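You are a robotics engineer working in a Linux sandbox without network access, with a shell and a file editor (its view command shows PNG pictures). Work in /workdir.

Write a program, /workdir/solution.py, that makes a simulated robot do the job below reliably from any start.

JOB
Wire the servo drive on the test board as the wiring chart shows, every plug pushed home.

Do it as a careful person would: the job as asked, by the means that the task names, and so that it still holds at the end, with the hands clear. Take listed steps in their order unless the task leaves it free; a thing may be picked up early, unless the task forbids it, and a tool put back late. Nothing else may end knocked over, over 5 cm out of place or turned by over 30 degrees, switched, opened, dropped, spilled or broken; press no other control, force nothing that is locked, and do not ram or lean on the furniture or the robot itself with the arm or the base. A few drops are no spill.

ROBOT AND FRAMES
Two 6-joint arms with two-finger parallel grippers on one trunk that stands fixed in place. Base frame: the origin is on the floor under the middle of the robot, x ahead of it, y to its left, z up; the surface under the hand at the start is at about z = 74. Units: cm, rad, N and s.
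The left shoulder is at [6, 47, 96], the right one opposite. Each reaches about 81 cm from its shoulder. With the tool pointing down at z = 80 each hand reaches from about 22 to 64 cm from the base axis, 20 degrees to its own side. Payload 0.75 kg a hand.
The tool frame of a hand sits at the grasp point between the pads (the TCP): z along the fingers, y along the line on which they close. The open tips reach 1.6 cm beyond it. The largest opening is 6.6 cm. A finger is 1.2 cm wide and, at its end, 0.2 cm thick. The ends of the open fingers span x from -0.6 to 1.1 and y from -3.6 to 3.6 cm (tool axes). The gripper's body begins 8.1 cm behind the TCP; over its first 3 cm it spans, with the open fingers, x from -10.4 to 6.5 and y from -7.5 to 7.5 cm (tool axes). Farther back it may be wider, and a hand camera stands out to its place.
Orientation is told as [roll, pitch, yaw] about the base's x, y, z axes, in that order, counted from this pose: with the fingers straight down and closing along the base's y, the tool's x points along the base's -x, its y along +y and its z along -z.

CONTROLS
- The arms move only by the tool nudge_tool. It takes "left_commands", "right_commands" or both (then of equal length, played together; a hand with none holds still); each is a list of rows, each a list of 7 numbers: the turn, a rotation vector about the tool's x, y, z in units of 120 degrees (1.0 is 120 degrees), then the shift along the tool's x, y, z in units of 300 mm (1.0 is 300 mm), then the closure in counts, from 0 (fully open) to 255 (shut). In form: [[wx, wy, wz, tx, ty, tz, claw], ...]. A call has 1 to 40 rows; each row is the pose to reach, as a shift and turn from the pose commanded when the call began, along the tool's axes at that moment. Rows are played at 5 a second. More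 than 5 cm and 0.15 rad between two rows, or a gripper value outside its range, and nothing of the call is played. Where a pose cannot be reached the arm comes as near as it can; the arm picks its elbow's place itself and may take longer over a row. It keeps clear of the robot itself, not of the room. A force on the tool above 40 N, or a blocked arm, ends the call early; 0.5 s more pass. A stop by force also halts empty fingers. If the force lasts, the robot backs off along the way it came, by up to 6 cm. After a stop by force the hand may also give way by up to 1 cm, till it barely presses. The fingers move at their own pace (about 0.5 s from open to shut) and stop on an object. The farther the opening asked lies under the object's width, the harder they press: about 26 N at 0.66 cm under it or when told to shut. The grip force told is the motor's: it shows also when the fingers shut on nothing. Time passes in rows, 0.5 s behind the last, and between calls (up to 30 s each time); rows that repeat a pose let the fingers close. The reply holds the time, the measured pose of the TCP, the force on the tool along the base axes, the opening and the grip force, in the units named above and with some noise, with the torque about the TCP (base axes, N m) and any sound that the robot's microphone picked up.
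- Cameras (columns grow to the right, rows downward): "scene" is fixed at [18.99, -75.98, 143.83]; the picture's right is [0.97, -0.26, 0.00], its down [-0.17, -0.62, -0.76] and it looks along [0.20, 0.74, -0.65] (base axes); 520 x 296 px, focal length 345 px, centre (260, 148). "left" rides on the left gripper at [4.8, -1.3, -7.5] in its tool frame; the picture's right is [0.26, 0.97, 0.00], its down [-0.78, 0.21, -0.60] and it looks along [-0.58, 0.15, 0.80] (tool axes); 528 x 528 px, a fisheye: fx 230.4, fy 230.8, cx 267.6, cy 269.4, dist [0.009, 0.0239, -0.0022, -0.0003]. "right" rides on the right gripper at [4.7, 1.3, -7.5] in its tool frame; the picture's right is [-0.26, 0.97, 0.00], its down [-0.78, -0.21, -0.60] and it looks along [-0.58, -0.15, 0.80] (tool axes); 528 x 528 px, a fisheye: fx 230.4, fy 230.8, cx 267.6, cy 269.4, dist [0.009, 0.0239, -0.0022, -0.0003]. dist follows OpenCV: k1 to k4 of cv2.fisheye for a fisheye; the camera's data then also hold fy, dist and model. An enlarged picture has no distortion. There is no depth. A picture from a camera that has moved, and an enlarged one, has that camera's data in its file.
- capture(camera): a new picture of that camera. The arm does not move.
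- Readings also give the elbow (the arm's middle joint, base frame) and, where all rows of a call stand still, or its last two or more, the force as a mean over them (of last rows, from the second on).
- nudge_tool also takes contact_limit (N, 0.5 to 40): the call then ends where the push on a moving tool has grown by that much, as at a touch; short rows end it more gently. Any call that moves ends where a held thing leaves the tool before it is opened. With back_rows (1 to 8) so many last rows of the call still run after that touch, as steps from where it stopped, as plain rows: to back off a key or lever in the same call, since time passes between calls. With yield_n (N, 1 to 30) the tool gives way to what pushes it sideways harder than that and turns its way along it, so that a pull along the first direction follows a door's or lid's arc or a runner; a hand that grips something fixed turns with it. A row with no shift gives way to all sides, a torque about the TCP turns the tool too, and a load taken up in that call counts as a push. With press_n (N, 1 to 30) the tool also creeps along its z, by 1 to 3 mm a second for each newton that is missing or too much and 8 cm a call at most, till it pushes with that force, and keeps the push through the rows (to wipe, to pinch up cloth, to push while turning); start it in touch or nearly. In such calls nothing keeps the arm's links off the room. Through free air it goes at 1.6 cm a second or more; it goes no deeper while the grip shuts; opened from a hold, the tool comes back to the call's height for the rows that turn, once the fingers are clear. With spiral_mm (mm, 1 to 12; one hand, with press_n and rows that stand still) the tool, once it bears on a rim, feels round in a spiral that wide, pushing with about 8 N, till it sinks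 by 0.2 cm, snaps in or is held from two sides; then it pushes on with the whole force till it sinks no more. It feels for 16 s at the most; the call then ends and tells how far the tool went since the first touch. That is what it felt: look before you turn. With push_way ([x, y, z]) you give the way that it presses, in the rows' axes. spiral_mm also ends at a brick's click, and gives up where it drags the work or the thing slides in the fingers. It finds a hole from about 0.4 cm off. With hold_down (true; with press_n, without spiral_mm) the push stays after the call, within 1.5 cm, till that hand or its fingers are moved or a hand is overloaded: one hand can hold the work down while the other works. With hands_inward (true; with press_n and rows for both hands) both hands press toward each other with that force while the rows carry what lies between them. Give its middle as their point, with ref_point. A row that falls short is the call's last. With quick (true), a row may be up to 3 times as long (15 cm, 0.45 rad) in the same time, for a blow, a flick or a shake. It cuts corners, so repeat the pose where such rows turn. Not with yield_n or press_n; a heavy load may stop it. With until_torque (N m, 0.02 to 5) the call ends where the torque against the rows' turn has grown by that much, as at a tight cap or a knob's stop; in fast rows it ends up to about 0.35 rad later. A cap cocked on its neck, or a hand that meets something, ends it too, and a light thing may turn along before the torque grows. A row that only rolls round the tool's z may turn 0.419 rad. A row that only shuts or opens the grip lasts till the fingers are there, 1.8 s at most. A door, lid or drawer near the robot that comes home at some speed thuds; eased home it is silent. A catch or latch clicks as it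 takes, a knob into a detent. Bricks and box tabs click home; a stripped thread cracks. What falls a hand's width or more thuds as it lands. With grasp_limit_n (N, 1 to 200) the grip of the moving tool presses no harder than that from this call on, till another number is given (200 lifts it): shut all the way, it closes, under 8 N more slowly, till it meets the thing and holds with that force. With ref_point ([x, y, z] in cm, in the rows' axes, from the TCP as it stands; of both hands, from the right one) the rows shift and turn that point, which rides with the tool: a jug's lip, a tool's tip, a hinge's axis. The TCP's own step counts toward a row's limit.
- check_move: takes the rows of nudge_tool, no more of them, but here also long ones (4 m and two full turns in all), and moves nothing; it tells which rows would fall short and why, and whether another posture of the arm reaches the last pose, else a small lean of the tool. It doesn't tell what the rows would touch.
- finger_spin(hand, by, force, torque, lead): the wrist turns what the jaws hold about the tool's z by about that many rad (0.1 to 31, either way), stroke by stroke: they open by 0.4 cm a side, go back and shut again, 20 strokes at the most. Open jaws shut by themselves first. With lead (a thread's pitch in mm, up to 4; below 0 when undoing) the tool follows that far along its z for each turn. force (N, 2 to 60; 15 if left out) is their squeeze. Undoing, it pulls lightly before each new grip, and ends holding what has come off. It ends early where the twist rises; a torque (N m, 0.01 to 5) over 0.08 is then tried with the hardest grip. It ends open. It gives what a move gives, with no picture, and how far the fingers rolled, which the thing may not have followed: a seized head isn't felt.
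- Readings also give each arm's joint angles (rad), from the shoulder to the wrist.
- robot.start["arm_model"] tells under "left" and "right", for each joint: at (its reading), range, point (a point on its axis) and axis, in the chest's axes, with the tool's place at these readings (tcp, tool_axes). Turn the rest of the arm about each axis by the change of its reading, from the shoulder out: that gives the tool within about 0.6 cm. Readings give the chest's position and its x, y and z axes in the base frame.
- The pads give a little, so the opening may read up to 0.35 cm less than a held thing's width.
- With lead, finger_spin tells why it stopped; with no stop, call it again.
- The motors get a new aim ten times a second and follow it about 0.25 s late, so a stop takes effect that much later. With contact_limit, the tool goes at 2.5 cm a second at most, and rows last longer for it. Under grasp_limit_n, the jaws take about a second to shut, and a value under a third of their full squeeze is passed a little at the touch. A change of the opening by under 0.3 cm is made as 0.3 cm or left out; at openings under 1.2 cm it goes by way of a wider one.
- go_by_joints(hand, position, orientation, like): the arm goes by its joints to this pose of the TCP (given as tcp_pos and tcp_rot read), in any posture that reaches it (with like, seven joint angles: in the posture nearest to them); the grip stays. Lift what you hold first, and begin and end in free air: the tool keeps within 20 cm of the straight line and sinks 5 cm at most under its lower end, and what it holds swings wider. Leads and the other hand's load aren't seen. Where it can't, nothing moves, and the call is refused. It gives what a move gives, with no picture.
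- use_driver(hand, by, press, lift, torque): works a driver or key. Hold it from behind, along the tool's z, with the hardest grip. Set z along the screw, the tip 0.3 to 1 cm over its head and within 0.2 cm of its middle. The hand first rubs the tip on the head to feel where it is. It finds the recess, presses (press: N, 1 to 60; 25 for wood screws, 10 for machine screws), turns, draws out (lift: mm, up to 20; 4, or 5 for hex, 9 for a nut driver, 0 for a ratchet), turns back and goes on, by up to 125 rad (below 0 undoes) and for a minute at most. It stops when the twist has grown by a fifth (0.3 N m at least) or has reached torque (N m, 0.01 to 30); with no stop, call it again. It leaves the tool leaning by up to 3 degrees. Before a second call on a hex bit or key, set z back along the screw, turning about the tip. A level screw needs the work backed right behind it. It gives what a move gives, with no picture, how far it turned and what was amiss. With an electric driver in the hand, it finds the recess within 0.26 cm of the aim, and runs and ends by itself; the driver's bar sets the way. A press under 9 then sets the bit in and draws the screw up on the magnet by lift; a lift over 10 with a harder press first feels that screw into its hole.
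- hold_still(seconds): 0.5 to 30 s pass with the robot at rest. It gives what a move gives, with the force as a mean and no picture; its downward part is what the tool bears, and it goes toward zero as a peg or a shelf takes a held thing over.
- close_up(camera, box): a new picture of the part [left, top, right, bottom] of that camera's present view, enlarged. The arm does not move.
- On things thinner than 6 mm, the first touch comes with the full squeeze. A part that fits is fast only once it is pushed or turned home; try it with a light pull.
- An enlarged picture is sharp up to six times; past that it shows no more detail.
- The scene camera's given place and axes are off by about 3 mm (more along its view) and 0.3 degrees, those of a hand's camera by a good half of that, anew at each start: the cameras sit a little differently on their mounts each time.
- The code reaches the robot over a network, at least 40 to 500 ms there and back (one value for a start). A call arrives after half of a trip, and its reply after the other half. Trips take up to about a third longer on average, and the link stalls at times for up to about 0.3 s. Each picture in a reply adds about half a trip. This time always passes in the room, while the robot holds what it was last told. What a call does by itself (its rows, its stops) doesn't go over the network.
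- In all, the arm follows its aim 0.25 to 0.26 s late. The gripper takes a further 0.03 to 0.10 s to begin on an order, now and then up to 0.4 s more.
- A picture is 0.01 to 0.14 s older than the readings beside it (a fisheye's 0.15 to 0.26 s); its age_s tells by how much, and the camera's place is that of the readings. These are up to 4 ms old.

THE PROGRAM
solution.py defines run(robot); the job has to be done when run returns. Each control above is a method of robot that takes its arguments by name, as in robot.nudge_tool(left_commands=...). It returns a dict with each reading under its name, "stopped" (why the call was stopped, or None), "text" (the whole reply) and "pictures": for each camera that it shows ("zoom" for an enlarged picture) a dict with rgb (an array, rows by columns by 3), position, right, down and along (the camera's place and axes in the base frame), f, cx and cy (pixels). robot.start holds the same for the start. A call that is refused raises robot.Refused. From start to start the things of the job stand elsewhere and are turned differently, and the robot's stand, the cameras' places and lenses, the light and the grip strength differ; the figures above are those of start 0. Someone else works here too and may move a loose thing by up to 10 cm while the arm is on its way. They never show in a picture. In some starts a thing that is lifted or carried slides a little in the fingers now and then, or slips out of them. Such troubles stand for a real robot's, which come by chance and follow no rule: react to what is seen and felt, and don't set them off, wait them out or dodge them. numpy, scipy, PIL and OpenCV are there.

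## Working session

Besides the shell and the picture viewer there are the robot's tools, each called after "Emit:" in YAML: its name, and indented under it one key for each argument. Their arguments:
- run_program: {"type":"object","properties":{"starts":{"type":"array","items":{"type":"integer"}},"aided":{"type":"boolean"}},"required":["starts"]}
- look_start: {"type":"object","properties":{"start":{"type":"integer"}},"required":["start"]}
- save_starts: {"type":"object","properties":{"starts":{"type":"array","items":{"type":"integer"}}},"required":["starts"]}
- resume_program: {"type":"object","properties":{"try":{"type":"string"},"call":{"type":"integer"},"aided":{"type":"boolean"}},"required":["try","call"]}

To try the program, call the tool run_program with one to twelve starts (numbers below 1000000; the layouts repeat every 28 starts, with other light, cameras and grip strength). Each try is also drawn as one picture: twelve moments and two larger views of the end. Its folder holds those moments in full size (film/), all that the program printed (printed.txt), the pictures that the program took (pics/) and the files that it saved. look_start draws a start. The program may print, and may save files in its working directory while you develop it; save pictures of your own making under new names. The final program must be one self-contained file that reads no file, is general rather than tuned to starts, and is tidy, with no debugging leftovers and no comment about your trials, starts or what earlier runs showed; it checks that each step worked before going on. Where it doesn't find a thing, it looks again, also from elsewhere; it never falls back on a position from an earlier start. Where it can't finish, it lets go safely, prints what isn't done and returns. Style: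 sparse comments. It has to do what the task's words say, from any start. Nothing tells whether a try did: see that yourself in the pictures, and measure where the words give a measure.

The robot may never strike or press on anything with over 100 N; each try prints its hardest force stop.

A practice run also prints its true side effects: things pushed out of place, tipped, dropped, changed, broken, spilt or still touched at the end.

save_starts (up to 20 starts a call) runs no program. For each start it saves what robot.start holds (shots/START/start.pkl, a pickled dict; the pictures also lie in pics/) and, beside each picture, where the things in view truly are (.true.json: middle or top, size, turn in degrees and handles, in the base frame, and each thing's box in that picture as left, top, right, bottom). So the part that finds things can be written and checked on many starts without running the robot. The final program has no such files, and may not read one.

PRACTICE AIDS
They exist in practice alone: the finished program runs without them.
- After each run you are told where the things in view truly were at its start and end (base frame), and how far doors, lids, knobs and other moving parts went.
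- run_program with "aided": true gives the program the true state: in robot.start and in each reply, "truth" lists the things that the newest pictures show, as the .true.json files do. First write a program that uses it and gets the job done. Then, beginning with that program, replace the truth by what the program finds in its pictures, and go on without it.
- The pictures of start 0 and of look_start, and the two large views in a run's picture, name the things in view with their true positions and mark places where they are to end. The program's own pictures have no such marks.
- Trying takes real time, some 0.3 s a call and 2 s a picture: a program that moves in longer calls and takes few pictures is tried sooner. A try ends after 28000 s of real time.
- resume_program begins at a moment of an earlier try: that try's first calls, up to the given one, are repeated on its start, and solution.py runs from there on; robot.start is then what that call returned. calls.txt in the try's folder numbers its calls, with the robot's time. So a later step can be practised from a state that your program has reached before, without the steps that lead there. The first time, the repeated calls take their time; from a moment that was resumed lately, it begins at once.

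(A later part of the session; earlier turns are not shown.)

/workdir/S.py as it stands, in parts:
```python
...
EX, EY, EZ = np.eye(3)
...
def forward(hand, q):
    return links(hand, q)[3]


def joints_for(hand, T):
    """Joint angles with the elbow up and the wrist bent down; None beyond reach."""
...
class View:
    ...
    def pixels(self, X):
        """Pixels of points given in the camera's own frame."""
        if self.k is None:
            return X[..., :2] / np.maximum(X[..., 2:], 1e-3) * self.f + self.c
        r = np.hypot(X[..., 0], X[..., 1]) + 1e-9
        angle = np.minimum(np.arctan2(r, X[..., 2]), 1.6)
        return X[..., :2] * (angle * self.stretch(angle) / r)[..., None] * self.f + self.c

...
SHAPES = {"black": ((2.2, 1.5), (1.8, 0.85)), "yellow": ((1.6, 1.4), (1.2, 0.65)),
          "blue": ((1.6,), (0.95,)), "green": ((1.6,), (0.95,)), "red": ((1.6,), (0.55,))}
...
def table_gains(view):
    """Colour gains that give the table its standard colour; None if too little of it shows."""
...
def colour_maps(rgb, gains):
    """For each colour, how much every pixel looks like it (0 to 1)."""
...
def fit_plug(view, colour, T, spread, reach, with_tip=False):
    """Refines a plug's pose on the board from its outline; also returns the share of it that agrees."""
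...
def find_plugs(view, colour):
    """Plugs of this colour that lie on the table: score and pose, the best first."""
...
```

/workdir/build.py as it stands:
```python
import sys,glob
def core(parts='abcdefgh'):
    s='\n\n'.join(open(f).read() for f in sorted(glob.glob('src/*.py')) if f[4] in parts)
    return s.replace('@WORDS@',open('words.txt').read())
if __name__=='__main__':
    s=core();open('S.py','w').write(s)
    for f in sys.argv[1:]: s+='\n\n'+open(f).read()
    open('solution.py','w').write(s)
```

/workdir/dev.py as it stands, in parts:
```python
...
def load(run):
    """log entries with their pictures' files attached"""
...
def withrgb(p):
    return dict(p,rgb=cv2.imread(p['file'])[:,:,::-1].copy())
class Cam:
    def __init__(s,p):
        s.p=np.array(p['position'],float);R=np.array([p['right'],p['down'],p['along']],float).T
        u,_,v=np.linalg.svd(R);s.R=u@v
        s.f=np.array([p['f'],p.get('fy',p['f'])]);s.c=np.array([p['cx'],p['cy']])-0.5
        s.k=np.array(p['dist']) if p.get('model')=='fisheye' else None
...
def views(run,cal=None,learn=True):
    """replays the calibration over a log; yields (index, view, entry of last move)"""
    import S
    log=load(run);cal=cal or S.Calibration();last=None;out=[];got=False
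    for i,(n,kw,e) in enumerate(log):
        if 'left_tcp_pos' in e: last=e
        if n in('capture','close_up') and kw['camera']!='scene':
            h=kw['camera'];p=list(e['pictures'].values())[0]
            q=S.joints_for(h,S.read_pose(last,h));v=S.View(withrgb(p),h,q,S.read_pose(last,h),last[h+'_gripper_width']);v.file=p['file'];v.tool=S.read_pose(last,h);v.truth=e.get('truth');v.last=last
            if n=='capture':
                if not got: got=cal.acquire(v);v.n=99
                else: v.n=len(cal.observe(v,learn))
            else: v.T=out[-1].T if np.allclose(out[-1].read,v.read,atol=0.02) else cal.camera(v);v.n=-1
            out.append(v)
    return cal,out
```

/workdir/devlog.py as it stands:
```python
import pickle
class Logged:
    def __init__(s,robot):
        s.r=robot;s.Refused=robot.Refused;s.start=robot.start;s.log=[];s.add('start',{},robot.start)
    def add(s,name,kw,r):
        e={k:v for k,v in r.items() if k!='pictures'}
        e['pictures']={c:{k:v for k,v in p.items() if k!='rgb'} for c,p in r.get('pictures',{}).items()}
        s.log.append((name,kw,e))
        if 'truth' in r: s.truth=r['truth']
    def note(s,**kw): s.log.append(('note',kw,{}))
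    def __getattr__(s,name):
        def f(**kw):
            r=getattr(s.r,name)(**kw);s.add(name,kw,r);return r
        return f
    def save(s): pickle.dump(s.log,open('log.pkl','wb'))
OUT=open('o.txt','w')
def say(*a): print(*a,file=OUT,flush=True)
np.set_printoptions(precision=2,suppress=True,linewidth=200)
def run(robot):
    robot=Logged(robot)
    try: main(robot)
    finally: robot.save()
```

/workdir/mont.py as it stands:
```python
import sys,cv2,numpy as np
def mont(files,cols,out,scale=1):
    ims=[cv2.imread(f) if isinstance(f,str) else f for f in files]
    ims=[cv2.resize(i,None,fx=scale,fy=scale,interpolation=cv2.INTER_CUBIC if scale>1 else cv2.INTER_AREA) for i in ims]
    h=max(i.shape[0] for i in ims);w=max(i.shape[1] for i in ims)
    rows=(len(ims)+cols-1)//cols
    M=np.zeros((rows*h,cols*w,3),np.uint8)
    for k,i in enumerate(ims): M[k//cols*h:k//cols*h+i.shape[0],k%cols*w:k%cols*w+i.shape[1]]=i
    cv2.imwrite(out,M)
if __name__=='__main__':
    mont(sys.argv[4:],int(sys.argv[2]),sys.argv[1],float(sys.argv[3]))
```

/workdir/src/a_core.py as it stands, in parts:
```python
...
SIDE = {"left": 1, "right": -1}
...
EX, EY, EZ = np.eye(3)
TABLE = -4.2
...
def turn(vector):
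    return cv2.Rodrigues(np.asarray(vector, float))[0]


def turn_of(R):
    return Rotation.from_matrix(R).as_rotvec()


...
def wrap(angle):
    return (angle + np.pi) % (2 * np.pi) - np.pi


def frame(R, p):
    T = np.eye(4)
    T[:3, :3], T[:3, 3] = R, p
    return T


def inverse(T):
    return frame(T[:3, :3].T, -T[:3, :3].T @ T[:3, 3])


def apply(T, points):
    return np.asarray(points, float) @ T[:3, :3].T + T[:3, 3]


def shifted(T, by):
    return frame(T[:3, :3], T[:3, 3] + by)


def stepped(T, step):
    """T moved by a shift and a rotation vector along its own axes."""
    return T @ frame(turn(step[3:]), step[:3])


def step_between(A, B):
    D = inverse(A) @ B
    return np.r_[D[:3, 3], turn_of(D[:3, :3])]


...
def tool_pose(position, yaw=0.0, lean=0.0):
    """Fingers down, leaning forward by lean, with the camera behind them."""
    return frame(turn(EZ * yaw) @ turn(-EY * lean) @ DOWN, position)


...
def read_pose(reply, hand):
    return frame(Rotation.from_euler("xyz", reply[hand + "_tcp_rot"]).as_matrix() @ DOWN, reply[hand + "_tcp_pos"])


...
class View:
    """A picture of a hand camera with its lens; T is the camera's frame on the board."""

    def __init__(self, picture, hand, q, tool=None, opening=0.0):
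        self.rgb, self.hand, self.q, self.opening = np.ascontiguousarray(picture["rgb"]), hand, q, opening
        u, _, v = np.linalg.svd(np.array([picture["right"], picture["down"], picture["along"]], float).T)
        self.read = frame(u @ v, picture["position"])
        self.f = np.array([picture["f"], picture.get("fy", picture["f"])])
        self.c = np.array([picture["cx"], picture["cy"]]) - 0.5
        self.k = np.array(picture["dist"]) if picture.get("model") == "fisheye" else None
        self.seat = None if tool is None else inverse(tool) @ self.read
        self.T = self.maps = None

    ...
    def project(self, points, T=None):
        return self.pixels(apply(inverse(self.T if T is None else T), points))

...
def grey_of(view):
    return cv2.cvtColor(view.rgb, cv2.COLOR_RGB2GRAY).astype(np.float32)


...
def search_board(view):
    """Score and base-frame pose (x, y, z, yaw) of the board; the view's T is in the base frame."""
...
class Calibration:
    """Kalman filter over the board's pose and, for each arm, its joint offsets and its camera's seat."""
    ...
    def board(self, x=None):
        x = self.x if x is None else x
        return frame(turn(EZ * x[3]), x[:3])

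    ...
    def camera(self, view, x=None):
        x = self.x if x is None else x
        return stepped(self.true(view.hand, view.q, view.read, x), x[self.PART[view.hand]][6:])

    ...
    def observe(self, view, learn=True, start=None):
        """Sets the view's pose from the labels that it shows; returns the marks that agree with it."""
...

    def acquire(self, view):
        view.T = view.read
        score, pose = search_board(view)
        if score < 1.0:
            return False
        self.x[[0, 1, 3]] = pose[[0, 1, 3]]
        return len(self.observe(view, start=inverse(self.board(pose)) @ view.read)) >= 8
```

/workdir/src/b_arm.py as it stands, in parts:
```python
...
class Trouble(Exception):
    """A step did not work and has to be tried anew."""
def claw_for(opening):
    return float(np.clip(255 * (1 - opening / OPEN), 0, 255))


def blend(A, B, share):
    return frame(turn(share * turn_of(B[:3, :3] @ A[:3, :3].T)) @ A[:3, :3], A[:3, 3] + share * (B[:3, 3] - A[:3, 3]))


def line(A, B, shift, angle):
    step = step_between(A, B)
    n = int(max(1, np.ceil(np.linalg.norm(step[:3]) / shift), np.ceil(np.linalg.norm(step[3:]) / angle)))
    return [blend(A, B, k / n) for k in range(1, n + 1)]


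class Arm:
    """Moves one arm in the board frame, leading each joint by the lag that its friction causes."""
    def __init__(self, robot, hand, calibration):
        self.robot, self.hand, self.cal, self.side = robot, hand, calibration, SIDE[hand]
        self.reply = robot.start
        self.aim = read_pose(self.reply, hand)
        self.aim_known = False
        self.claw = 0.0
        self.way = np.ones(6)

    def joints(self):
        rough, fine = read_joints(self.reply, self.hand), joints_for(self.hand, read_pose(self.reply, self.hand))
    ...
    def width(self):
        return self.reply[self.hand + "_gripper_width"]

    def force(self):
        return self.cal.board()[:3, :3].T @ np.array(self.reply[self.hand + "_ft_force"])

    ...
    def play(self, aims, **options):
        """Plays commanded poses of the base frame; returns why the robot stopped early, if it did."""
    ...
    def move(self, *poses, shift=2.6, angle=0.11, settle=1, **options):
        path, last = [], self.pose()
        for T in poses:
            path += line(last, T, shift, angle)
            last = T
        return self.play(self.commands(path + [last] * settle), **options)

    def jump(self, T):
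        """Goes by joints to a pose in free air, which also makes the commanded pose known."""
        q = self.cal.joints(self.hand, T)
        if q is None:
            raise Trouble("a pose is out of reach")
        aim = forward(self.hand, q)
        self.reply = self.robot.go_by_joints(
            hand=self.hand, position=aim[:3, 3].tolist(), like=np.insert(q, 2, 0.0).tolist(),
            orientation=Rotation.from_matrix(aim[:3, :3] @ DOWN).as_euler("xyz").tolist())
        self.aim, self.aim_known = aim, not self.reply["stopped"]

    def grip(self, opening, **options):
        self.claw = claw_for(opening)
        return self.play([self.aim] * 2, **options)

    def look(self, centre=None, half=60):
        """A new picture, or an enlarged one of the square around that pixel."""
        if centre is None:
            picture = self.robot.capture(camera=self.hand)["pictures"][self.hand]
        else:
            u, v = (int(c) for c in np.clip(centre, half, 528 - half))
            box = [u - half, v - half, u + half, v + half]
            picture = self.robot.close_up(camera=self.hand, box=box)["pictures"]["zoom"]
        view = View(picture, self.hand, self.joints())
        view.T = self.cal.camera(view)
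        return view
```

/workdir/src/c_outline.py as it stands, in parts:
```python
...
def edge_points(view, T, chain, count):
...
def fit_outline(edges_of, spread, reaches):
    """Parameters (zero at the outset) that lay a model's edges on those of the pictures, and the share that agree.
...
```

View /workdir/v/c.png

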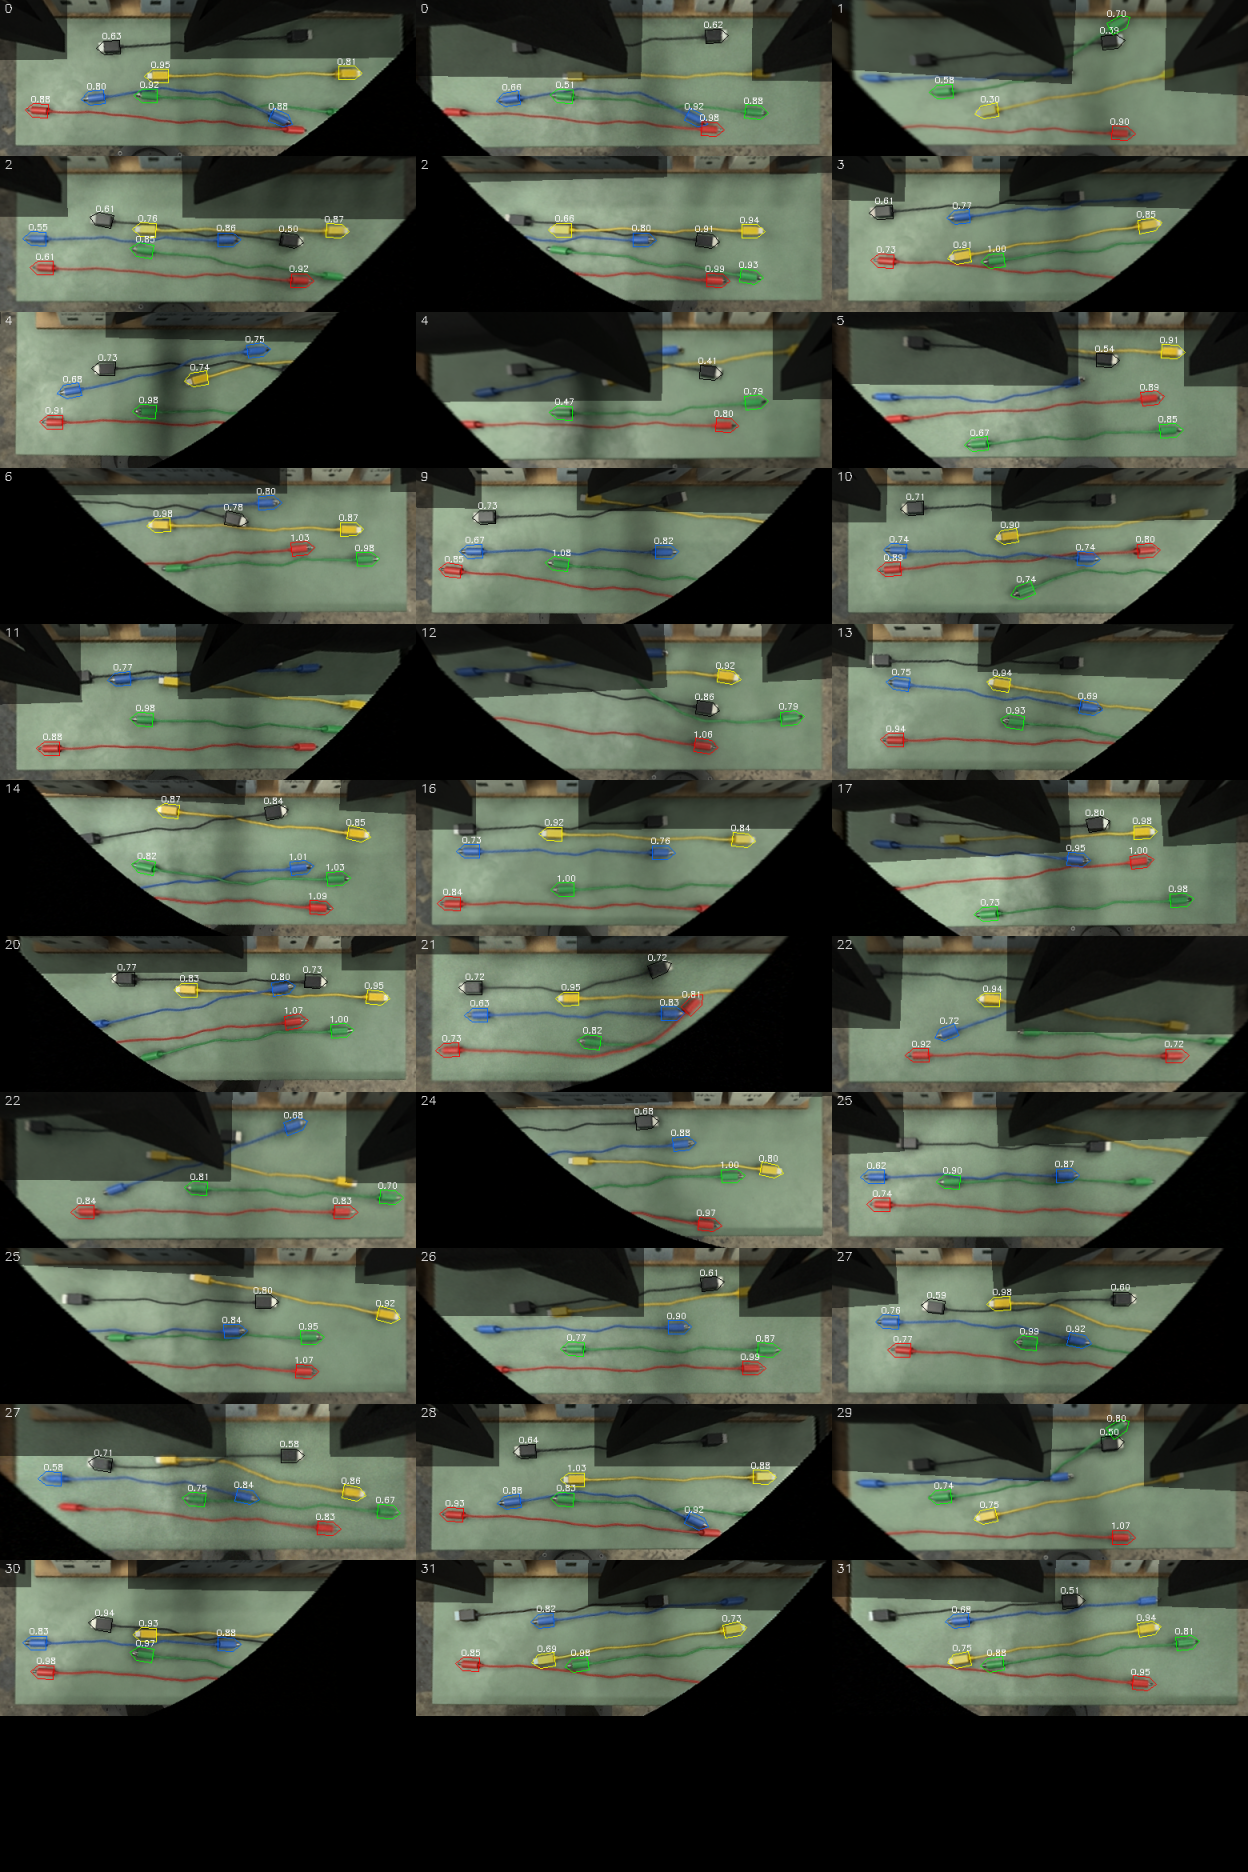

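```bash
cd /workdir && python3 - <<'E'
s=open('src/a_core.py').read()
s=s.replace("def __init__(self, picture, hand, q, tool=None, opening=0.0):","def __init__(self, picture, hand, q, opening=0.0):")
s=s.replace('''        self.seat = None if tool is None else inverse(tool) @ self.read
        self.T = self.maps = None''','''        self.T = self.seat = self.maps = None''')
a=s.index("    def acquire(self, view):")
s=s[:a]+'''    def acquire(self, view):
        """Finds the board in an arm's first picture of it."""
        view.T = view.read
        score, pose = search_board(view)
        if score < 1.0:
            return False
        if self.P[0, 0] > 8:
            self.x[[0, 1, 3]] = pose[[0, 1, 3]]
        return len(self.observe(view, start=inverse(self.board(pose)) @ view.read)) >= 8

    def set_seat(self, hand, shift):
        at = self.PART[hand].start + 6 + np.arange(3)
        self.x[at], self.P[at, at] = shift, 0.04 ** 2
'''
open('src/a_core.py','w').write(s)
s=open('src/c_outline.py').read()
s+='''

def seat_shift(view, tool):
    """How far the camera sits from its given place, from the open fingertips in its picture; None if unclear."""
    fingertip = np.array([[1.28, 4.56, -0.3], [0.99, 3.33, 1.6], [0.1, 3.29, 1.6]])
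    dark = -np.log(grey_of(view) + 15)

    def place(x):
        return inverse(stepped(view.read, np.r_[x, 0, 0, 0])) @ tool

    def edges_of(x):
        return [(view, dark, place, *edge_points(view, place(x), fingertip * [1, side, 1], 24)) for side in (1, -1)]

    x, agreement = fit_outline(edges_of, [0.5] * 3, np.repeat(np.geomspace(0.8, 0.08, 6), 2))
    return x if agreement > 0.5 else None
'''
open('src/c_outline.py','w').write(s)
s=open('src/b_arm.py').read()
s=s.replace('''        self.way = np.ones(6)
''','''        self.way = np.ones(6)
        self.gains = np.ones(3)
''')
s=s.replace('''    def jump(self, T):''','''    def route(self, A, B):
        """Poses from A to B with the wrist on a straight line, turning the way that the joints allow."""
        wrists = [apply(T, -19.97 * EZ) for T in (A, B)]
        short = wrap(heading(B) - heading(A))
        for swing in (short, short - 2 * np.pi * np.sign(short)):
            unturned = frame(turn(-EZ * swing) @ B[:3, :3], B[:3, 3])
            n = int(max(2, abs(swing) / 0.1, np.linalg.norm(wrists[1] - wrists[0]) / 2.5))
            path = []
            for share in np.arange(n + 1) / n:
                R = turn(EZ * swing * share) @ blend(A, unturned, share)[:3, :3]
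                path.append(frame(R, wrists[0] + share * (wrists[1] - wrists[0]) + 19.97 * R[:, 2]))
            joints = [self.cal.joints(self.hand, T) for T in path]
            if all(q is not None for q in joints) and np.abs(np.diff(joints, axis=0)).max() < 1:
                return path[1:]
        raise Trouble("no way to the next pose")

    def travel(self, T, height, **options):
        """Goes to T by way of that height."""
        here = self.pose()
        A, B = (shifted(P, EZ * max(height - P[2, 3], 0)) for P in (here, T))
        return self.move(A, *self.route(A, B), T, shift=3.5, angle=0.13, **options)

    def jump(self, T):''')
s=s.replace('''def line(A, B''','''def heading(T):
    """The yaw of a tool pose."""
    return np.arctan2(-T[0, 1], T[1, 1])


def line(A, B''')
s=s.replace('''        view = View(picture, self.hand, self.joints())
        view.T = self.cal.camera(view)
        return view''','''        view = View(picture, self.hand, self.joints(), self.width())
        view.T = self.cal.camera(view)
        view.seat = inverse(self.pose()) @ view.T
        gains = table_gains(view) if centre is None else None
        self.gains = self.gains if gains is None else gains
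        view.maps = colour_maps(view.rgb, self.gains)
        return view''')
open('src/b_arm.py','w').write(s)
s=open('dev.py').read()
s=s.replace("v=S.View(withrgb(p),h,q,S.read_pose(last,h),last[h+'_gripper_width']);","v=S.View(withrgb(p),h,q,last[h+'_gripper_width']);")
open('dev.py','w').write(s)
E
cat > lib1.py <<'E'
def spot(cal,X,y,Z):
    B=cal.board();return np.array([X,(y-B[1,3]-B[1,0]*X)/B[1,1],Z])
def calibrate(robot):
    cal=Calibration();A={h:Arm(robot,h,cal) for h in SIDE}
    for h,a in A.items():
        sh=seat_shift(View(robot.start['pictures'][h],h,None),read_pose(robot.start,h));say('seat',sh)
        if sh is not None: cal.set_seat(h,sh)
        a.jump(inverse(cal.board())@tool_pose([30,32*a.side,98],0,0.3))
    for h,a in A.items():
        a.move(inverse(cal.board())@tool_pose([31,8*a.side-3,94],0,0.9),settle=2);v=a.look()
        say('acq',cal.acquire(v),cal.x[:4])
        for X,y,Z,yaw,lean in ((-14,5,10,0,0.8),(-12,10,7,0,0.45),(-15,18,9,0.8,0.45),(-13,18,9,-0.9,0.45),(-8,32,20,0,0)):
            a.travel(tool_pose(spot(cal,X,y*a.side,Z),yaw*a.side,lean),7,settle=2);v=a.look();say(h,len(cal.observe(v)))
    say(cal.x[4:16],'\n',cal.x[16:],'\n',np.sqrt(np.diag(cal.P))[4:16]*10)
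    return cal,A
def grasp_pose(P,lean,gap=0.0):
    yaw=np.arctan2(P[1,0],P[0,0]);p=P[:3,3]-0.3*np.array([np.cos(yaw),np.sin(yaw),0])
    return tool_pose([p[0],p[1],TABLE+gap+1.6*np.cos(lean)+np.sin(lean)],yaw,lean)
def pick(a,col,P,lean=0.45):
    a.claw=claw_for(SHAPES[col][0][0]+1.3)
    a.travel(shifted(grasp_pose(P,lean),4.5*EZ),7,settle=2);v=a.look()
    P2,q=fit_plug(v,col,P,[0.5,0.5,0.1,0,0.03,0.2],0.7);say('close',step_between(P,P2),q)
    G=grasp_pose(P2,lean);e=a.pose()[:3,3]-G[:3,3];say('hover err',e)
    a.move(G,shift=1.5);say('down err',step_between(G,a.pose()),a.pose()[2,3]-G[2,3],a.force())
    a.grip(0);say('grip',a.width(),a.reply[a.hand+'_gripper_force'],a.force())
    held=inverse(a.pose())@P2;say('held0',held[:3,3])
    held=frame(inverse(tool_pose([0,0,0],0,lean))[:3,:3],held[:3,3]*[1,0,1])
    held=in_hand(a,col,held)
    a.move(shifted(G,6*EZ),settle=2)
    return in_hand(a,col,held)
def in_hand(a,col,held):
    v=a.look(np.array([270,212]),60);T=a.pose()
    P,q=fit_plug(v,col,T@held,[0.4,0.06,0.3,0.03*(len(SHAPES[col][0])-1),0.1,0.03],0.5,len(SHAPES[col][0])==2)
    h=inverse(T)@P;say('in hand',step_between(held,h),round(q,2),'z',P[2,3]-TABLE,'axis',P[:3,0],a.width());a.robot.note(col=col,P=inverse(v.T)@P);return h
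def state(cal,A,**kw):
    pickle.dump(dict(x=cal.x,P=cal.P,arms={h:(a.aim,a.claw,a.way,a.gains) for h,a in A.items()},**kw),open('state.pkl','wb'))
E
cat > exp.py <<'E'
def main(robot):
    cal,A=calibrate(robot);a=A['left'];col='black';Y=25.87
    v=a.look();F=find_plugs(v,col);say([(s,T[:3,3]) for s,T in F])
    P=max(F,key=lambda f:f[1][1,3])[1]
    held=pick(a,col,P)
    def at(X,dy=0,dz=0): return frame(np.eye(3),[X-2.6,Y+dy,dz])@inverse(held)
    a.travel(at(-3),6,settle=2);held=in_hand(a,col,held);v=a.look();say(len(cal.observe(v,False)),step_between(cal.camera(v),v.T))
    off=np.zeros(3)
    for k in range(6):
        a.move(shifted(at(-2.5),off),settle=0);a.move(shifted(at(-0.35),off),shift=0.5)
        e=apply(a.pose()@held,[2.6,0,0])-[-0.35,Y,0];say('run',e,turn_of((a.pose()@held)[:3,:3]),a.force());off-=e*0.8
    a.look();in_hand(a,col,held)
    state(cal,A,held=held,off=off);say('calls',len([1 for l in robot.log if l[0] not in('note','start')]))
    for X in np.arange(-0.15,2.5,0.2):
        st=a.move(shifted(at(X),off));say(round(X,2),apply(a.pose()@held,[2.6,0,0])-[0,Y,0],a.force(),st,[l for l in a.reply['text'].split('\n') if 'sound' in l or 'click' in l])
        if st or a.force()[0]<-32: break
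    a.look();in_hand(a,col,held)
    a.grip(3.2);a.move(shifted(a.pose(),[-1,0,8]),settle=2);a.look()
    a.move(tool_pose([-9,Y,10],0,0.1),settle=2);v=a.look();a.look(v.project([-1,Y,0]))
    for x in (30,27,24,22,20,18):
        for y,yaw in ((25,np.pi/2),(0,np.pi/2),(10,0)):
            T=tool_pose([x,y,76],yaw,0.45);rows=[[*map(float,s[3:]/(2*np.pi/3)),*map(float,s[:3]/30),a.claw] for s in [step_between(a.aim,shifted(T,10*EZ)),step_between(a.aim,T)]]
            say(x,y,yaw,robot.check_move(left_commands=rows)['text'][:200])
E
python3 build.py devlog.py lib1.py exp.py
```

```text
(no output)
```

Emit:
run_program:
  starts: [0]
  aided: true

```text
start 0: the program crashed; ended at 55 s after 27 calls; force stops 0; side effects: none; picture: runs/011_start0/film.png
truly, at the start (base frame, cm): black lead middle [46.7, -7.6, 74.3]; black plug middle [45.5, 11.6, 74.7], turned 3.0 degrees; black plug middle [47.8, -26.9, 74.7], turned -177.0 degrees; yellow lead middle [39.9, -17.6, 74.3]; yellow plug middle [39.5, 1.7, 74.7], turned 1.0 degrees; yellow plug middle [40.0, -36.9, 74.7], turned -179.0 degrees; blue lead middle [35.7, -4.4, 74.4]; blue plug middle [35.0, 14.7, 74.8], turned 7.0 degrees; blue plug middle [31.0, -22.8, 74.8], turned 156.0 degrees; green lead middle [33.9, -15.6, 74.4]; green plug middle [35.5, 3.9, 74.8], turned -5.0 degrees; green plug middle [32.0, -35.1, 74.8], turned 175.0 degrees; red lead middle [30.6, 0.2, 74.3]; red plug middle [32.4, 26.3, 74.8], turned -4.0 degrees; red plug middle [28.5, -25.9, 74.8], turned 177.0 degrees; wiring chart middle [75.0, -1.7, 87.3], turned -89.0 degrees
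truly, at the end (base frame, cm): black lead middle [46.7, -7.6, 74.3]; black plug middle [45.5, 11.6, 74.7], turned 3.0 degrees; black plug middle [47.8, -26.9, 74.7], turned -177.0 degrees; yellow lead middle [39.9, -17.6, 74.3]; yellow plug middle [39.5, 1.7, 74.7], turned 1.0 degrees; yellow plug middle [40.0, -36.9, 74.7], turned -179.0 degrees; blue lead middle [35.7, -4.4, 74.4]; blue plug middle [35.0, 14.7, 74.8], turned 7.0 degrees; blue plug middle [31.0, -22.8, 74.8], turned 156.0 degrees; green lead middle [33.9, -15.6, 74.4]; green plug middle [35.5, 3.9, 74.8], turned -5.0 degrees; green plug middle [32.0, -35.1, 74.8], turned 175.0 degrees; red lead middle [30.6, 0.2, 74.3]; red plug middle [32.4, 26.3, 74.8], turned -4.0 degrees; red plug middle [28.5, -25.9, 74.8], turned 177.0 degrees
Traceback (most recent call last):
  File "solution.py", line 774, in run
    try: main(robot)
         ~~~~^^^^^^^
  File "solution.py", line 820, in main
    held=pick(a,col,P)
  File "solution.py", line 798, in pick
    a.travel(shifted(grasp_pose(P,lean),4.5*EZ),7,settle=2);v=a.look()
    ~~~~~~~~^^^^^^^^^^^^^^^^^^^^^^^^^^^^^^^^^^^^^^^^^^^^^^^
  File "solution.py", line 495, in travel
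    return self.move(A, *self.route(A, B), T, shift=3.5, angle=0.13, **options)
                         ~~~~~~~~~~^^^^^^
  File "solution.py", line 489, in route
    raise Trouble("no way to the next pose")
<run_path>.Trouble: no way to the next pose
```

```bash
cd /workdir && cat runs/011_start0/o.txt
```

```text
seat [ 0.26  0.23 -0.08]
seat [-0.05  0.11  0.48]
acq True [53.38 -5.16 78.2   0.04]
left 24
left 4
left 0
left 10
left 10
acq True [52.37 -6.88 78.18 -0.01]
right 23
right 9
right 13
right 15
right 17
[ 0.02 -0.01  0.01 -0.01 -0.04  0.    0.29  0.27 -0.06  0.   -0.   -0.  ] 
 [-0.02 -0.   -0.    0.02  0.05  0.03  0.    0.11  0.57  0.    0.   -0.  ] 
 [0.02 0.03 0.04 0.01 0.02 0.05 0.38 0.37 0.37 0.02 0.03 0.03]
[(np.float32(0.6484169), array([-6.63, 17.36, -3.44]))]
```

```bash
cd /workdir && sed -i 's/held=pick(a,col,P)/held=pick(a,col,P,0.2)/' exp.py && python3 build.py devlog.py lib1.py exp.py
```

```text
(no output)
```

Emit:
run_program:
  starts: [0]
  aided: true

```text
start 0: the program ran to its end; ended at 117 s after 89 calls; force stops 0; side effects: none; picture: runs/012_start0/film.png
truly, at the start (base frame, cm): black lead middle [46.7, -7.6, 74.3]; black plug middle [45.5, 11.6, 74.7], turned 3.0 degrees; black plug middle [47.8, -26.9, 74.7], turned -177.0 degrees; yellow lead middle [39.9, -17.6, 74.3]; yellow plug middle [39.5, 1.7, 74.7], turned 1.0 degrees; yellow plug middle [40.0, -36.9, 74.7], turned -179.0 degrees; blue lead middle [35.7, -4.4, 74.4]; blue plug middle [35.0, 14.7, 74.8], turned 7.0 degrees; blue plug middle [31.0, -22.8, 74.8], turned 156.0 degrees; green lead middle [33.9, -15.6, 74.4]; green plug middle [35.5, 3.9, 74.8], turned -5.0 degrees; green plug middle [32.0, -35.1, 74.8], turned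 175.0 degrees; red lead middle [30.6, 0.2, 74.3]; red plug middle [32.4, 26.3, 74.8], turned -4.0 degrees; red plug middle [28.5, -25.9, 74.8], turned 177.0 degrees; wiring chart middle [75.0, -1.7, 87.3], turned -89.0 degrees
truly, at the end (base frame, cm): black lead middle [42.0, 6.4, 75.8]; black plug middle [50.3, 19.4, 78.0], turned -89.0 degrees; black plug middle [45.0, -11.7, 74.7], turned -161.0 degrees; yellow lead middle [39.9, -17.6, 74.3]; yellow plug middle [39.5, 1.7, 74.7], turned 1.0 degrees; yellow plug middle [40.0, -36.9, 74.7], turned -179.0 degrees; blue lead middle [35.7, -4.4, 74.4]; blue plug middle [35.0, 14.7, 74.8], turned 7.0 degrees; blue plug middle [31.0, -22.8, 74.8], turned 156.0 degrees; green lead middle [33.9, -15.6, 74.4]; green plug middle [35.5, 3.9, 74.8], turned -5.0 degrees; green plug middle [32.0, -35.1, 74.8], turned 175.0 degrees; red lead middle [30.6, 0.2, 74.3]; red plug middle [32.4, 26.3, 74.8], turned -4.0 degrees; red plug middle [28.5, -25.9, 74.8], turned 177.0 degrees; wiring chart middle [75.0, -1.7, 87.3], turned -89.0 degrees
```

```bash
cd /workdir && tail -n +17 runs/012_start0/o.txt | cut -c1-260
```

```text
 [0.02 0.03 0.04 0.01 0.02 0.04 0.38 0.36 0.36 0.02 0.03 0.03]
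[(np.float32(0.70600426), array([-6.79, 17.79, -3.45]))]
close [-0.05 -0.18  0.08  0.    0.01  0.  ] 0.6904237
hover err [-0.42  0.15  4.34]
down err [ 0.05  0.1  -0.12 -0.   -0.   -0.  ] 0.10843735079312644 [-10.02   8.16   8.2 ]
grip 2.09 26.2 [-13.38  12.21   5.4 ]
held0 [-0.26  0.02  1.12]
in hand [ 0.07  0.04 -0.1   0.   -0.01 -0.01] 0.48 z 0.7229847081214897 axis [-0.05  1.    0.01] 2.09
in hand [ 0.01  0.02 -0.01 -0.    0.01 -0.  ] 0.42 z 6.74456732085288 axis [-0.04  1.   -0.01] 2.09
in hand [-0.01 -0.02  0.02 -0.01 -0.03  0.  ] 0.46 z 4.172209301741442 axis [1.   0.   0.03] 2.09
4 [-0.04 -0.03  0.1   0.    0.   -0.  ]
run [-0.07 -0.03  0.  ] [0. 0. 0.] [-10.2    6.75   1.4 ]
run [ 0.05  0.04 -0.06] [0. 0. 0.] [-9.5   6.86  1.9 ]
run [-0.07  0.09 -0.04] [ 0. -0. -0.] [-10.27   5.05   1.3 ]
run [ 0.1  -0.06  0.03] [-0.  0.  0.] [-10.69   6.15   1.1 ]
run [-0.02  0.01 -0.11] [ 0. -0.  0.] [-9.8   7.16  0.7 ]
run [-0.03  0.06  0.02] [0. 0. 0.] [-10.49   6.05   1.4 ]
in hand [ 0.01  0.02  0.01 -0.   -0.01 -0.  ] 0.39 z 4.2311687017873085 axis [1.   0.   0.01] 2.09
calls 51
-0.15 [-0.15  0.05  0.05] [-10.7    6.85   1.4 ] None []
0.05 [0.08 0.07 0.05] [-10.09   6.46   1.6 ] None []
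0.25 [ 0.21 -0.03  0.06] [-11.59   6.43   1.8 ] None []
0.45 [ 0.26 -0.06  0.06] [-13.71   7.8    3.4 ] None []
0.65 [ 0.26 -0.04  0.03] [-17.24   9.55   5.5 ] None []
0.85 [ 0.5   0.   -0.06] [-12.29   6.22   5.1 ] None []
1.05 [ 0.64  0.   -0.07] [-22.06  11.19   7.3 ] None []
1.25 [ 0.66 -0.01 -0.12] [-23.99  13.36   6.9 ] None []
1.45 [ 0.73 -0.03 -0.24] [-25.8   14.03   8.1 ] None []
1.65 [ 0.77 -0.03 -0.36] [-28.31  14.6    8.9 ] None []
1.85 [ 0.8  -0.03 -0.41] [-30.62  14.86   9.3 ] None []
2.05 [ 0.83 -0.05 -0.49] [-33.04  16.43  10.9 ] None []
in hand [-0.15  0.02  0.18 -0.   -0.04  0.01] 0.29 z 3.9639818337211707 axis [1.   0.02 0.02] 2.13
30 25 1.5707963267948966 every row is in reach
30 0 1.5707963267948966 left hand would fall short: row 1, 2 (row 1: joint 2 at its end (1 is at the shoulder); short by 0.4 cm and 0.017 rad; no clear posture reaches the last pose from here; it does with the tool turned by
30 10 0 every row is in reach
27 25 1.5707963267948966 every row is in reach
27 0 1.5707963267948966 every row is in reach
27 10 0 left hand would fall short: row 2 (row 2: the arm would meet the robot's body; short by 3.3 cm and 0.0 rad; no clear posture reaches the last pose from here; it does with the tool turned by [-0.175, 0
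24 25 1.5707963267948966 left hand would fall short: row 2 (row 2: the arm would meet the robot's body; short by 1.8 cm and 0.0 rad; no clear posture reaches the last pose from here; it does with the tool turned by [-0.192, 0
24 0 1.5707963267948966 left hand would fall short: row 2 (row 2: the arm would meet the robot's body; short by 1.8 cm and 0.0 rad; no clear posture reaches the last pose from here; it does with the tool turned by [-0.192, 0
24 10 0 left hand would fall short: row 2 (row 2: the arm would meet the robot's body; short by 4.0 cm and 0.0 rad; no clear posture reaches the last pose from here; it does with the tool turned by [0.0, 0.52
22 25 1.5707963267948966 left hand would fall short: row 2 (row 2: the arm would meet the robot's body; short by 4.5 cm and 0.0 rad; no clear posture reaches the last pose from here; it does with the tool turned by [-0.367, 0
22 0 1.5707963267948966 left hand would fall short: row 2 (row 2: the arm would meet the robot's body; short by 4.5 cm and 0.0 rad; no clear posture reaches the last pose from here; it does with the tool turned by [-0.367, 0
22 10 0 left hand would fall short: row 2 (row 2: the arm would meet the robot's body; short by 5.0 cm and 0.0 rad; no clear posture reaches the last pose from here)
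20 25 1.5707963267948966 left hand would fall short: row 2 (row 2: the arm would meet the robot's body; short by 8.6 cm and 0.0 rad; no clear posture reaches the last pose from here)
20 0 1.5707963267948966 left hand would fall short: row 2 (row 2: the arm would meet the robot's body; short by 8.6 cm and 0.0 rad; no clear posture reaches the last pose from here)
20 10 0 left hand would fall short: row 2 (row 2: the arm would meet the robot's body; short by 6.7 cm and 0.0 rad; no clear posture reaches the last pose from here)
18 25 1.5707963267948966 left hand would fall short: row 2 (row 2: the arm would meet the robot's body; short by 9.7 cm and 0.0 rad; no clear posture reaches the last pose from here)
18 0 1.5707963267948966 left hand would fall short: row 2 (row 2: the arm would meet the robot's body; short by 9.6 cm and 0.0 rad; no clear posture reaches the last pose from here)
18 10 0 left hand would fall short: row 2 (row 2: the arm would meet the robot's body; short by 9.7 cm and 0.0 rad; no clear posture reaches the last pose from here)
```

```bash
cd /workdir && P=runs/012_start0/pics; F=($(ls $P/*.png)); n=${#F[@]}; python3 mont.py v/a.png 3 0.8 ${F[@]:n-7:2} ${F[@]:n-4:4}; python3 - <<'E'
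from dev import *
log=load('runs/012_start0');L=[l for l in log if l[0] not in('note','start')]
for n,kw,e in L[51:64]:
    print(n,[l for l in e['text'].split('\n') if not l.startswith(('left','right','chest','t:'))])
print([k for k in L[60][2]])
for n,kw,e in L[47:70]:
    if 'truth' in e and n!='nudge_tool': print([(t['centre'],t['yaw'],t['tilt']) for t in e['truth'] if t['name']=='black plug'][:1],end=' ')
E
```

```text
nudge_tool []
nudge_tool []
nudge_tool []
nudge_tool []
nudge_tool []
nudge_tool []
nudge_tool []
nudge_tool []
nudge_tool []
nudge_tool []
nudge_tool []
nudge_tool []
capture ['taken']
['stopped', 'text', 't', 'left_tcp_pos', 'left_tcp_rot', 'left_ft_force', 'left_moment', 'left_gripper_width', 'left_gripper_force', 'left_joint angles', 'left_elbow', 'right_tcp_pos', 'right_tcp_rot', 'right_ft_force', 'right_moment', 'right_gripper_width', 'right_gripper_force', 'right_joint angles', 'right_elbow', "left joints allow a turn about the tool's z of", 'chest position', 'chest axes', 'truth', 'pictures']
[([49.3, 19.5, 78.3], -89.0, 88)] [([49.3, 19.5, 78.3], -89.0, 88)] [([50.3, 19.4, 78.0], -89.0, 95)] [([50.3, 19.4, 78.0], -89.0, 95)] [([50.3, 19.4, 78.0], -89.0, 95)] [([50.3, 19.4, 78.0], -89.0, 95)] 
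```

View /workdir/v/a.png

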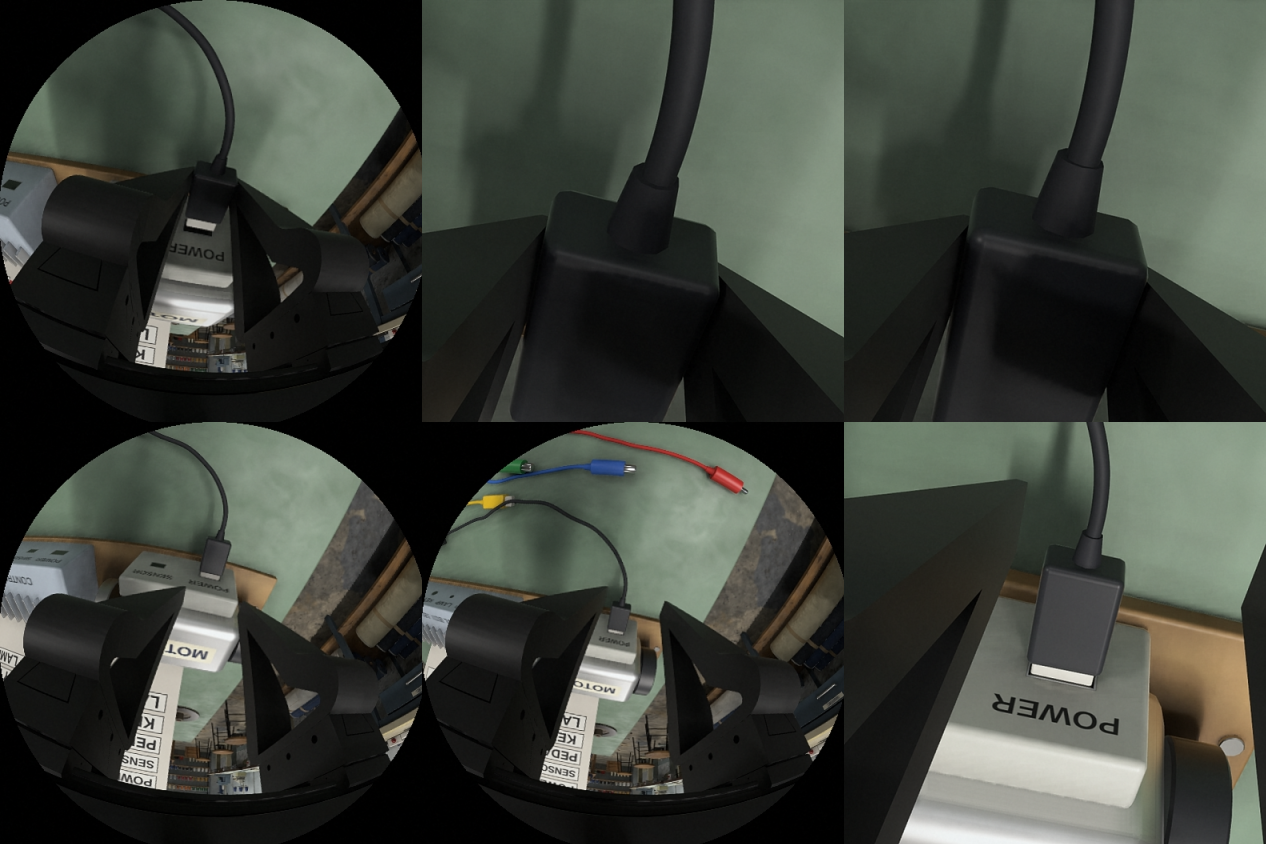

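```bash
cd /workdir && cat >> dev.py <<'E'
def chain(run):
    """(hand, commanded q, measured q, wrench, entry) for each move"""
    import S
    from scipy.spatial.transform import Rotation
    log=load(run);aim={h:S.read_pose(log[0][2],h) for h in S.SIDE};out=[]
    for n,kw,e in log:
        if n=='go_by_joints': aim[kw['hand']]=S.frame(Rotation.from_euler('xyz',kw['orientation']).as_matrix()@S.DOWN,kw['position'])
        if n=='nudge_tool':
            for h in S.SIDE:
                if h+'_commands' in kw:
                    r=np.array(kw[h+'_commands'][-1]);aim[h]=S.stepped(aim[h],np.r_[r[3:6]*30,r[:3]*2*np.pi/3])
                    if e['stopped']: aim[h]=S.read_pose(e,h)
                    out.append((h,S.joints_for(h,aim[h]),S.joints_for(h,S.read_pose(e,h)),np.r_[e[h+'_ft_force'],e[h+'_moment']],e))
    return out
def jac(h,q):
    import S
    T=S.forward(h,q);return np.array([np.r_[(S.forward(h,q+1e-5*d)[:3,3]-T[:3,3])/100,S.turn_of(S.forward(h,q+1e-5*d)[:3,:3]@T[:3,:3].T)]/1e-5 for d in np.eye(6)]).T
E
python3 - <<'E'
from dev import *
D=[]
for run in ('runs/012_start0','runs/009_start0'):
    for h,qc,q,w,e in chain(run):
        if not e['stopped']: D.append(np.r_[qc-q,-jac(h,q).T@w])
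D=np.array(D)
for j in range(6):
    A=np.c_[D[:,j],np.ones(len(D))];c=np.linalg.lstsq(A,D[:,6+j],rcond=None)[0];print(j,c,np.std(A@c-D[:,6+j]),np.std(D[:,6+j]))
C=[c for c in chain('runs/012_start0')][-18:-2]
for h,qc,q,w,e in C: print((qc-q)*1000,-jac(h,q).T@w,w)
E
```

```text
0 [ 0.355 -0.175] 0.8741521440153595 0.8742661472457126
1 [41.461  0.669] 1.9675253866466358 2.1592020473621254
2 [64.67  -1.007] 3.1264372358349144 3.60434376286856
3 [-1.295 -0.175] 0.3621321037632881 0.3734884595375551
4 [-0.41  -1.018] 2.3243934478457557 2.324401254992042
5 [-0.133 -0.003] 0.061736079320790296 0.06191623577923525
[ -2.652  -4.795 -16.176   3.711   8.884  -3.61 ] [ 0.442 -1.408 -3.917  0.003 -2.099  0.031] [-9.7   7.3   0.7  -0.15 -0.26 -0.06]
[  4.547 -49.801  11.287  -3.875 -13.683   6.729] [-0.252 -0.03   3.318  0.023  2.088 -0.02 ] [ 9.9  -7.3  -3.7   0.15  0.26  0.05]
[ -2.059  -4.37  -14.511   2.421   3.494  -5.892] [-0.196 -1.075 -3.745 -0.211 -2.105  0.014] [-10.4    6.2    1.4   -0.14  -0.21  -0.04]
[ -1.479  -3.209 -14.834   2.685   2.484  -7.416] [ 0.098 -1.143 -3.918 -0.085 -2.21   0.025] [-10.6    7.     1.4   -0.12  -0.26  -0.05]
[ -0.644  -4.398 -12.266   1.056  -0.354  -5.427] [ 0.093 -0.939 -3.608 -0.062 -2.086  0.037] [-10.     6.6    1.6   -0.11  -0.24  -0.06]
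[ -3.147  -4.21  -12.197   1.517  -0.908  -8.202] [-0.286 -0.997 -3.938 -0.215 -2.275  0.003] [-11.5    6.6    1.8   -0.13  -0.28  -0.03]
[ -4.773  -2.257 -15.278   0.389  -2.727  -7.215] [-0.247 -0.569 -4.364 -0.178 -2.725  0.005] [-13.6    8.     3.4   -0.11  -0.33  -0.03]
[ -6.545  -0.142 -19.399  -0.142  -5.422  -9.764] [-0.392 -0.151 -5.179 -0.269 -3.468 -0.016] [-17.1    9.8    5.5   -0.11  -0.33  -0.01]
[ -4.061  -2.481 -17.596  -4.451 -12.634  -3.762] [-0.35  -0.035 -3.827 -0.34  -2.981 -0.122] [-12.2    6.4    5.1    0.23   0.26   0.16]
[ -6.193  -0.699 -22.545  -5.445  -8.668  -9.298] [-0.795 -0.009 -6.353 -0.666 -4.348 -0.143] [-21.9   11.5    7.3   -0.27  -0.29   0.1 ]
[ -8.346   1.037 -26.818  -5.175  -9.995 -11.787] [-0.285 -0.688 -7.439 -0.606 -4.928 -0.203] [-23.8   13.7    6.9   -0.27  -0.3    0.16]
[ -9.995  -0.007 -28.763  -5.692 -10.401 -15.339] [-0.514 -0.407 -7.765 -0.608 -5.275 -0.151] [-25.6   14.4    8.1   -0.24  -0.33   0.11]
[-12.21   -0.869 -31.141  -3.615 -12.081 -17.008] [-0.932 -0.425 -8.385 -0.776 -5.727 -0.143] [-28.1   15.     8.9   -0.26  -0.33   0.1 ]
[-13.988   0.797 -35.684  -3.502 -12.82  -17.056] [-1.42  -0.556 -8.97  -0.919 -6.101 -0.143] [-30.4   15.3    9.3   -0.24  -0.38   0.1 ]
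[-15.736  -0.692 -34.516  -5.507 -20.049 -17.42 ] [-1.352 -0.309 -9.594 -0.999 -6.74  -0.161] [-32.8   16.9   10.9   -0.27  -0.28   0.12]
[ -2.322  -6.577 -13.214  -0.662  -2.975  -3.434] [ 0.093 -0.447 -2.874  0.002 -2.149  0.073] [-8.2   5.2   2.8   0.2   0.2  -0.04]
```

```bash
cd /workdir && sed -n '46,53p' runs/012_start0/calls.txt | cut -c1-100; cat >> lib1.py <<'E'
def restore(robot):
    st=pickle.loads(base64.b64decode(STATE));cal=Calibration();cal.x,cal.P=st['x'],st['P'];A={h:Arm(robot,h,cal) for h in SIDE}
    for h,a in A.items(): a.aim,a.claw,a.way,a.gains=st['arms'][h]
    return cal,A,st
def extra(a): return [l for l in a.reply['text'].split('\n') if not l.startswith(('left','right','chest','t:','truth'))]
E
cat > mkstate.py <<'E'
import sys,base64
open('state.py','w').write('STATE=%r\n'%base64.b64encode(open(f'runs/{sys.argv[1]}/state.pkl','rb').read()))
E
python3 mkstate.py 012_start0
python3 - <<'E'
s=open('/workdir/lib1.py').read()
s=s.replace("v=a.look(np.array([270,212]),60);T=a.pose()","T=a.pose();v=a.look(a.last.pixels(apply(inverse(a.last.seat)@held,[0.3,0,0])),68)")
open('/workdir/lib1.py','w').write(s)
s=open('/workdir/src/b_arm.py').read()
s=s.replace('''        view.maps = colour_maps(view.rgb, self.gains)
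''','''        view.maps = colour_maps(view.rgb, self.gains)
        self.last = view if centre is None else self.last
''').replace('''        self.gains = np.ones(3)
''','''        self.gains = np.ones(3)
        self.last = None
''')
open('/workdir/src/b_arm.py','w').write(s)
E
cat > exp.py <<'E'
def main(robot):
    cal,A,st=restore(robot);a=A['left'];col='black';Y=25.87;held=st['held'];off=st['off'];a.look()
    def at(X,dy=0,dz=0): return frame(np.eye(3),[X-2.6,Y+dy,dz])@inverse(held)
    def tell(w): say(w,apply(a.pose()@held,[2.6,0,0])-[0,Y,0],turn_of((a.pose()@held)[:3,:3]),a.force(),a.reply['stopped'],extra(a),a.reply['t'])
    a.move(shifted(at(0.2),off),shift=0.3);tell('in')
    way=(inverse(a.pose())[:3,:3]@EX).tolist()
    for n in (10,15,20,25,30):
        a.play([a.aim]*8,press_n=n,push_way=way);tell(n);in_hand(a,col,held)
    for k in range(2):
        a.play([a.aim]*2);tell('hold')
    a.grip(3.2);tell('open');a.move(shifted(a.pose(),[-1,0,8]),settle=2);tell('up')
    a.move(tool_pose([-6,Y,10],0,0.1),settle=2);v=a.look();a.look(v.project([-1,Y,0]))
E
python3 build.py devlog.py lib1.py state.py exp.py
```

```text
46 85.3 s nudge_tool
47 87.3 s nudge_tool
48 88.2 s nudge_tool
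49 90.2 s nudge_tool
50 90.5 s capture
51 90.9 s close_up
52 92.2 s nudge_tool
53 93.4 s nudge_tool
```

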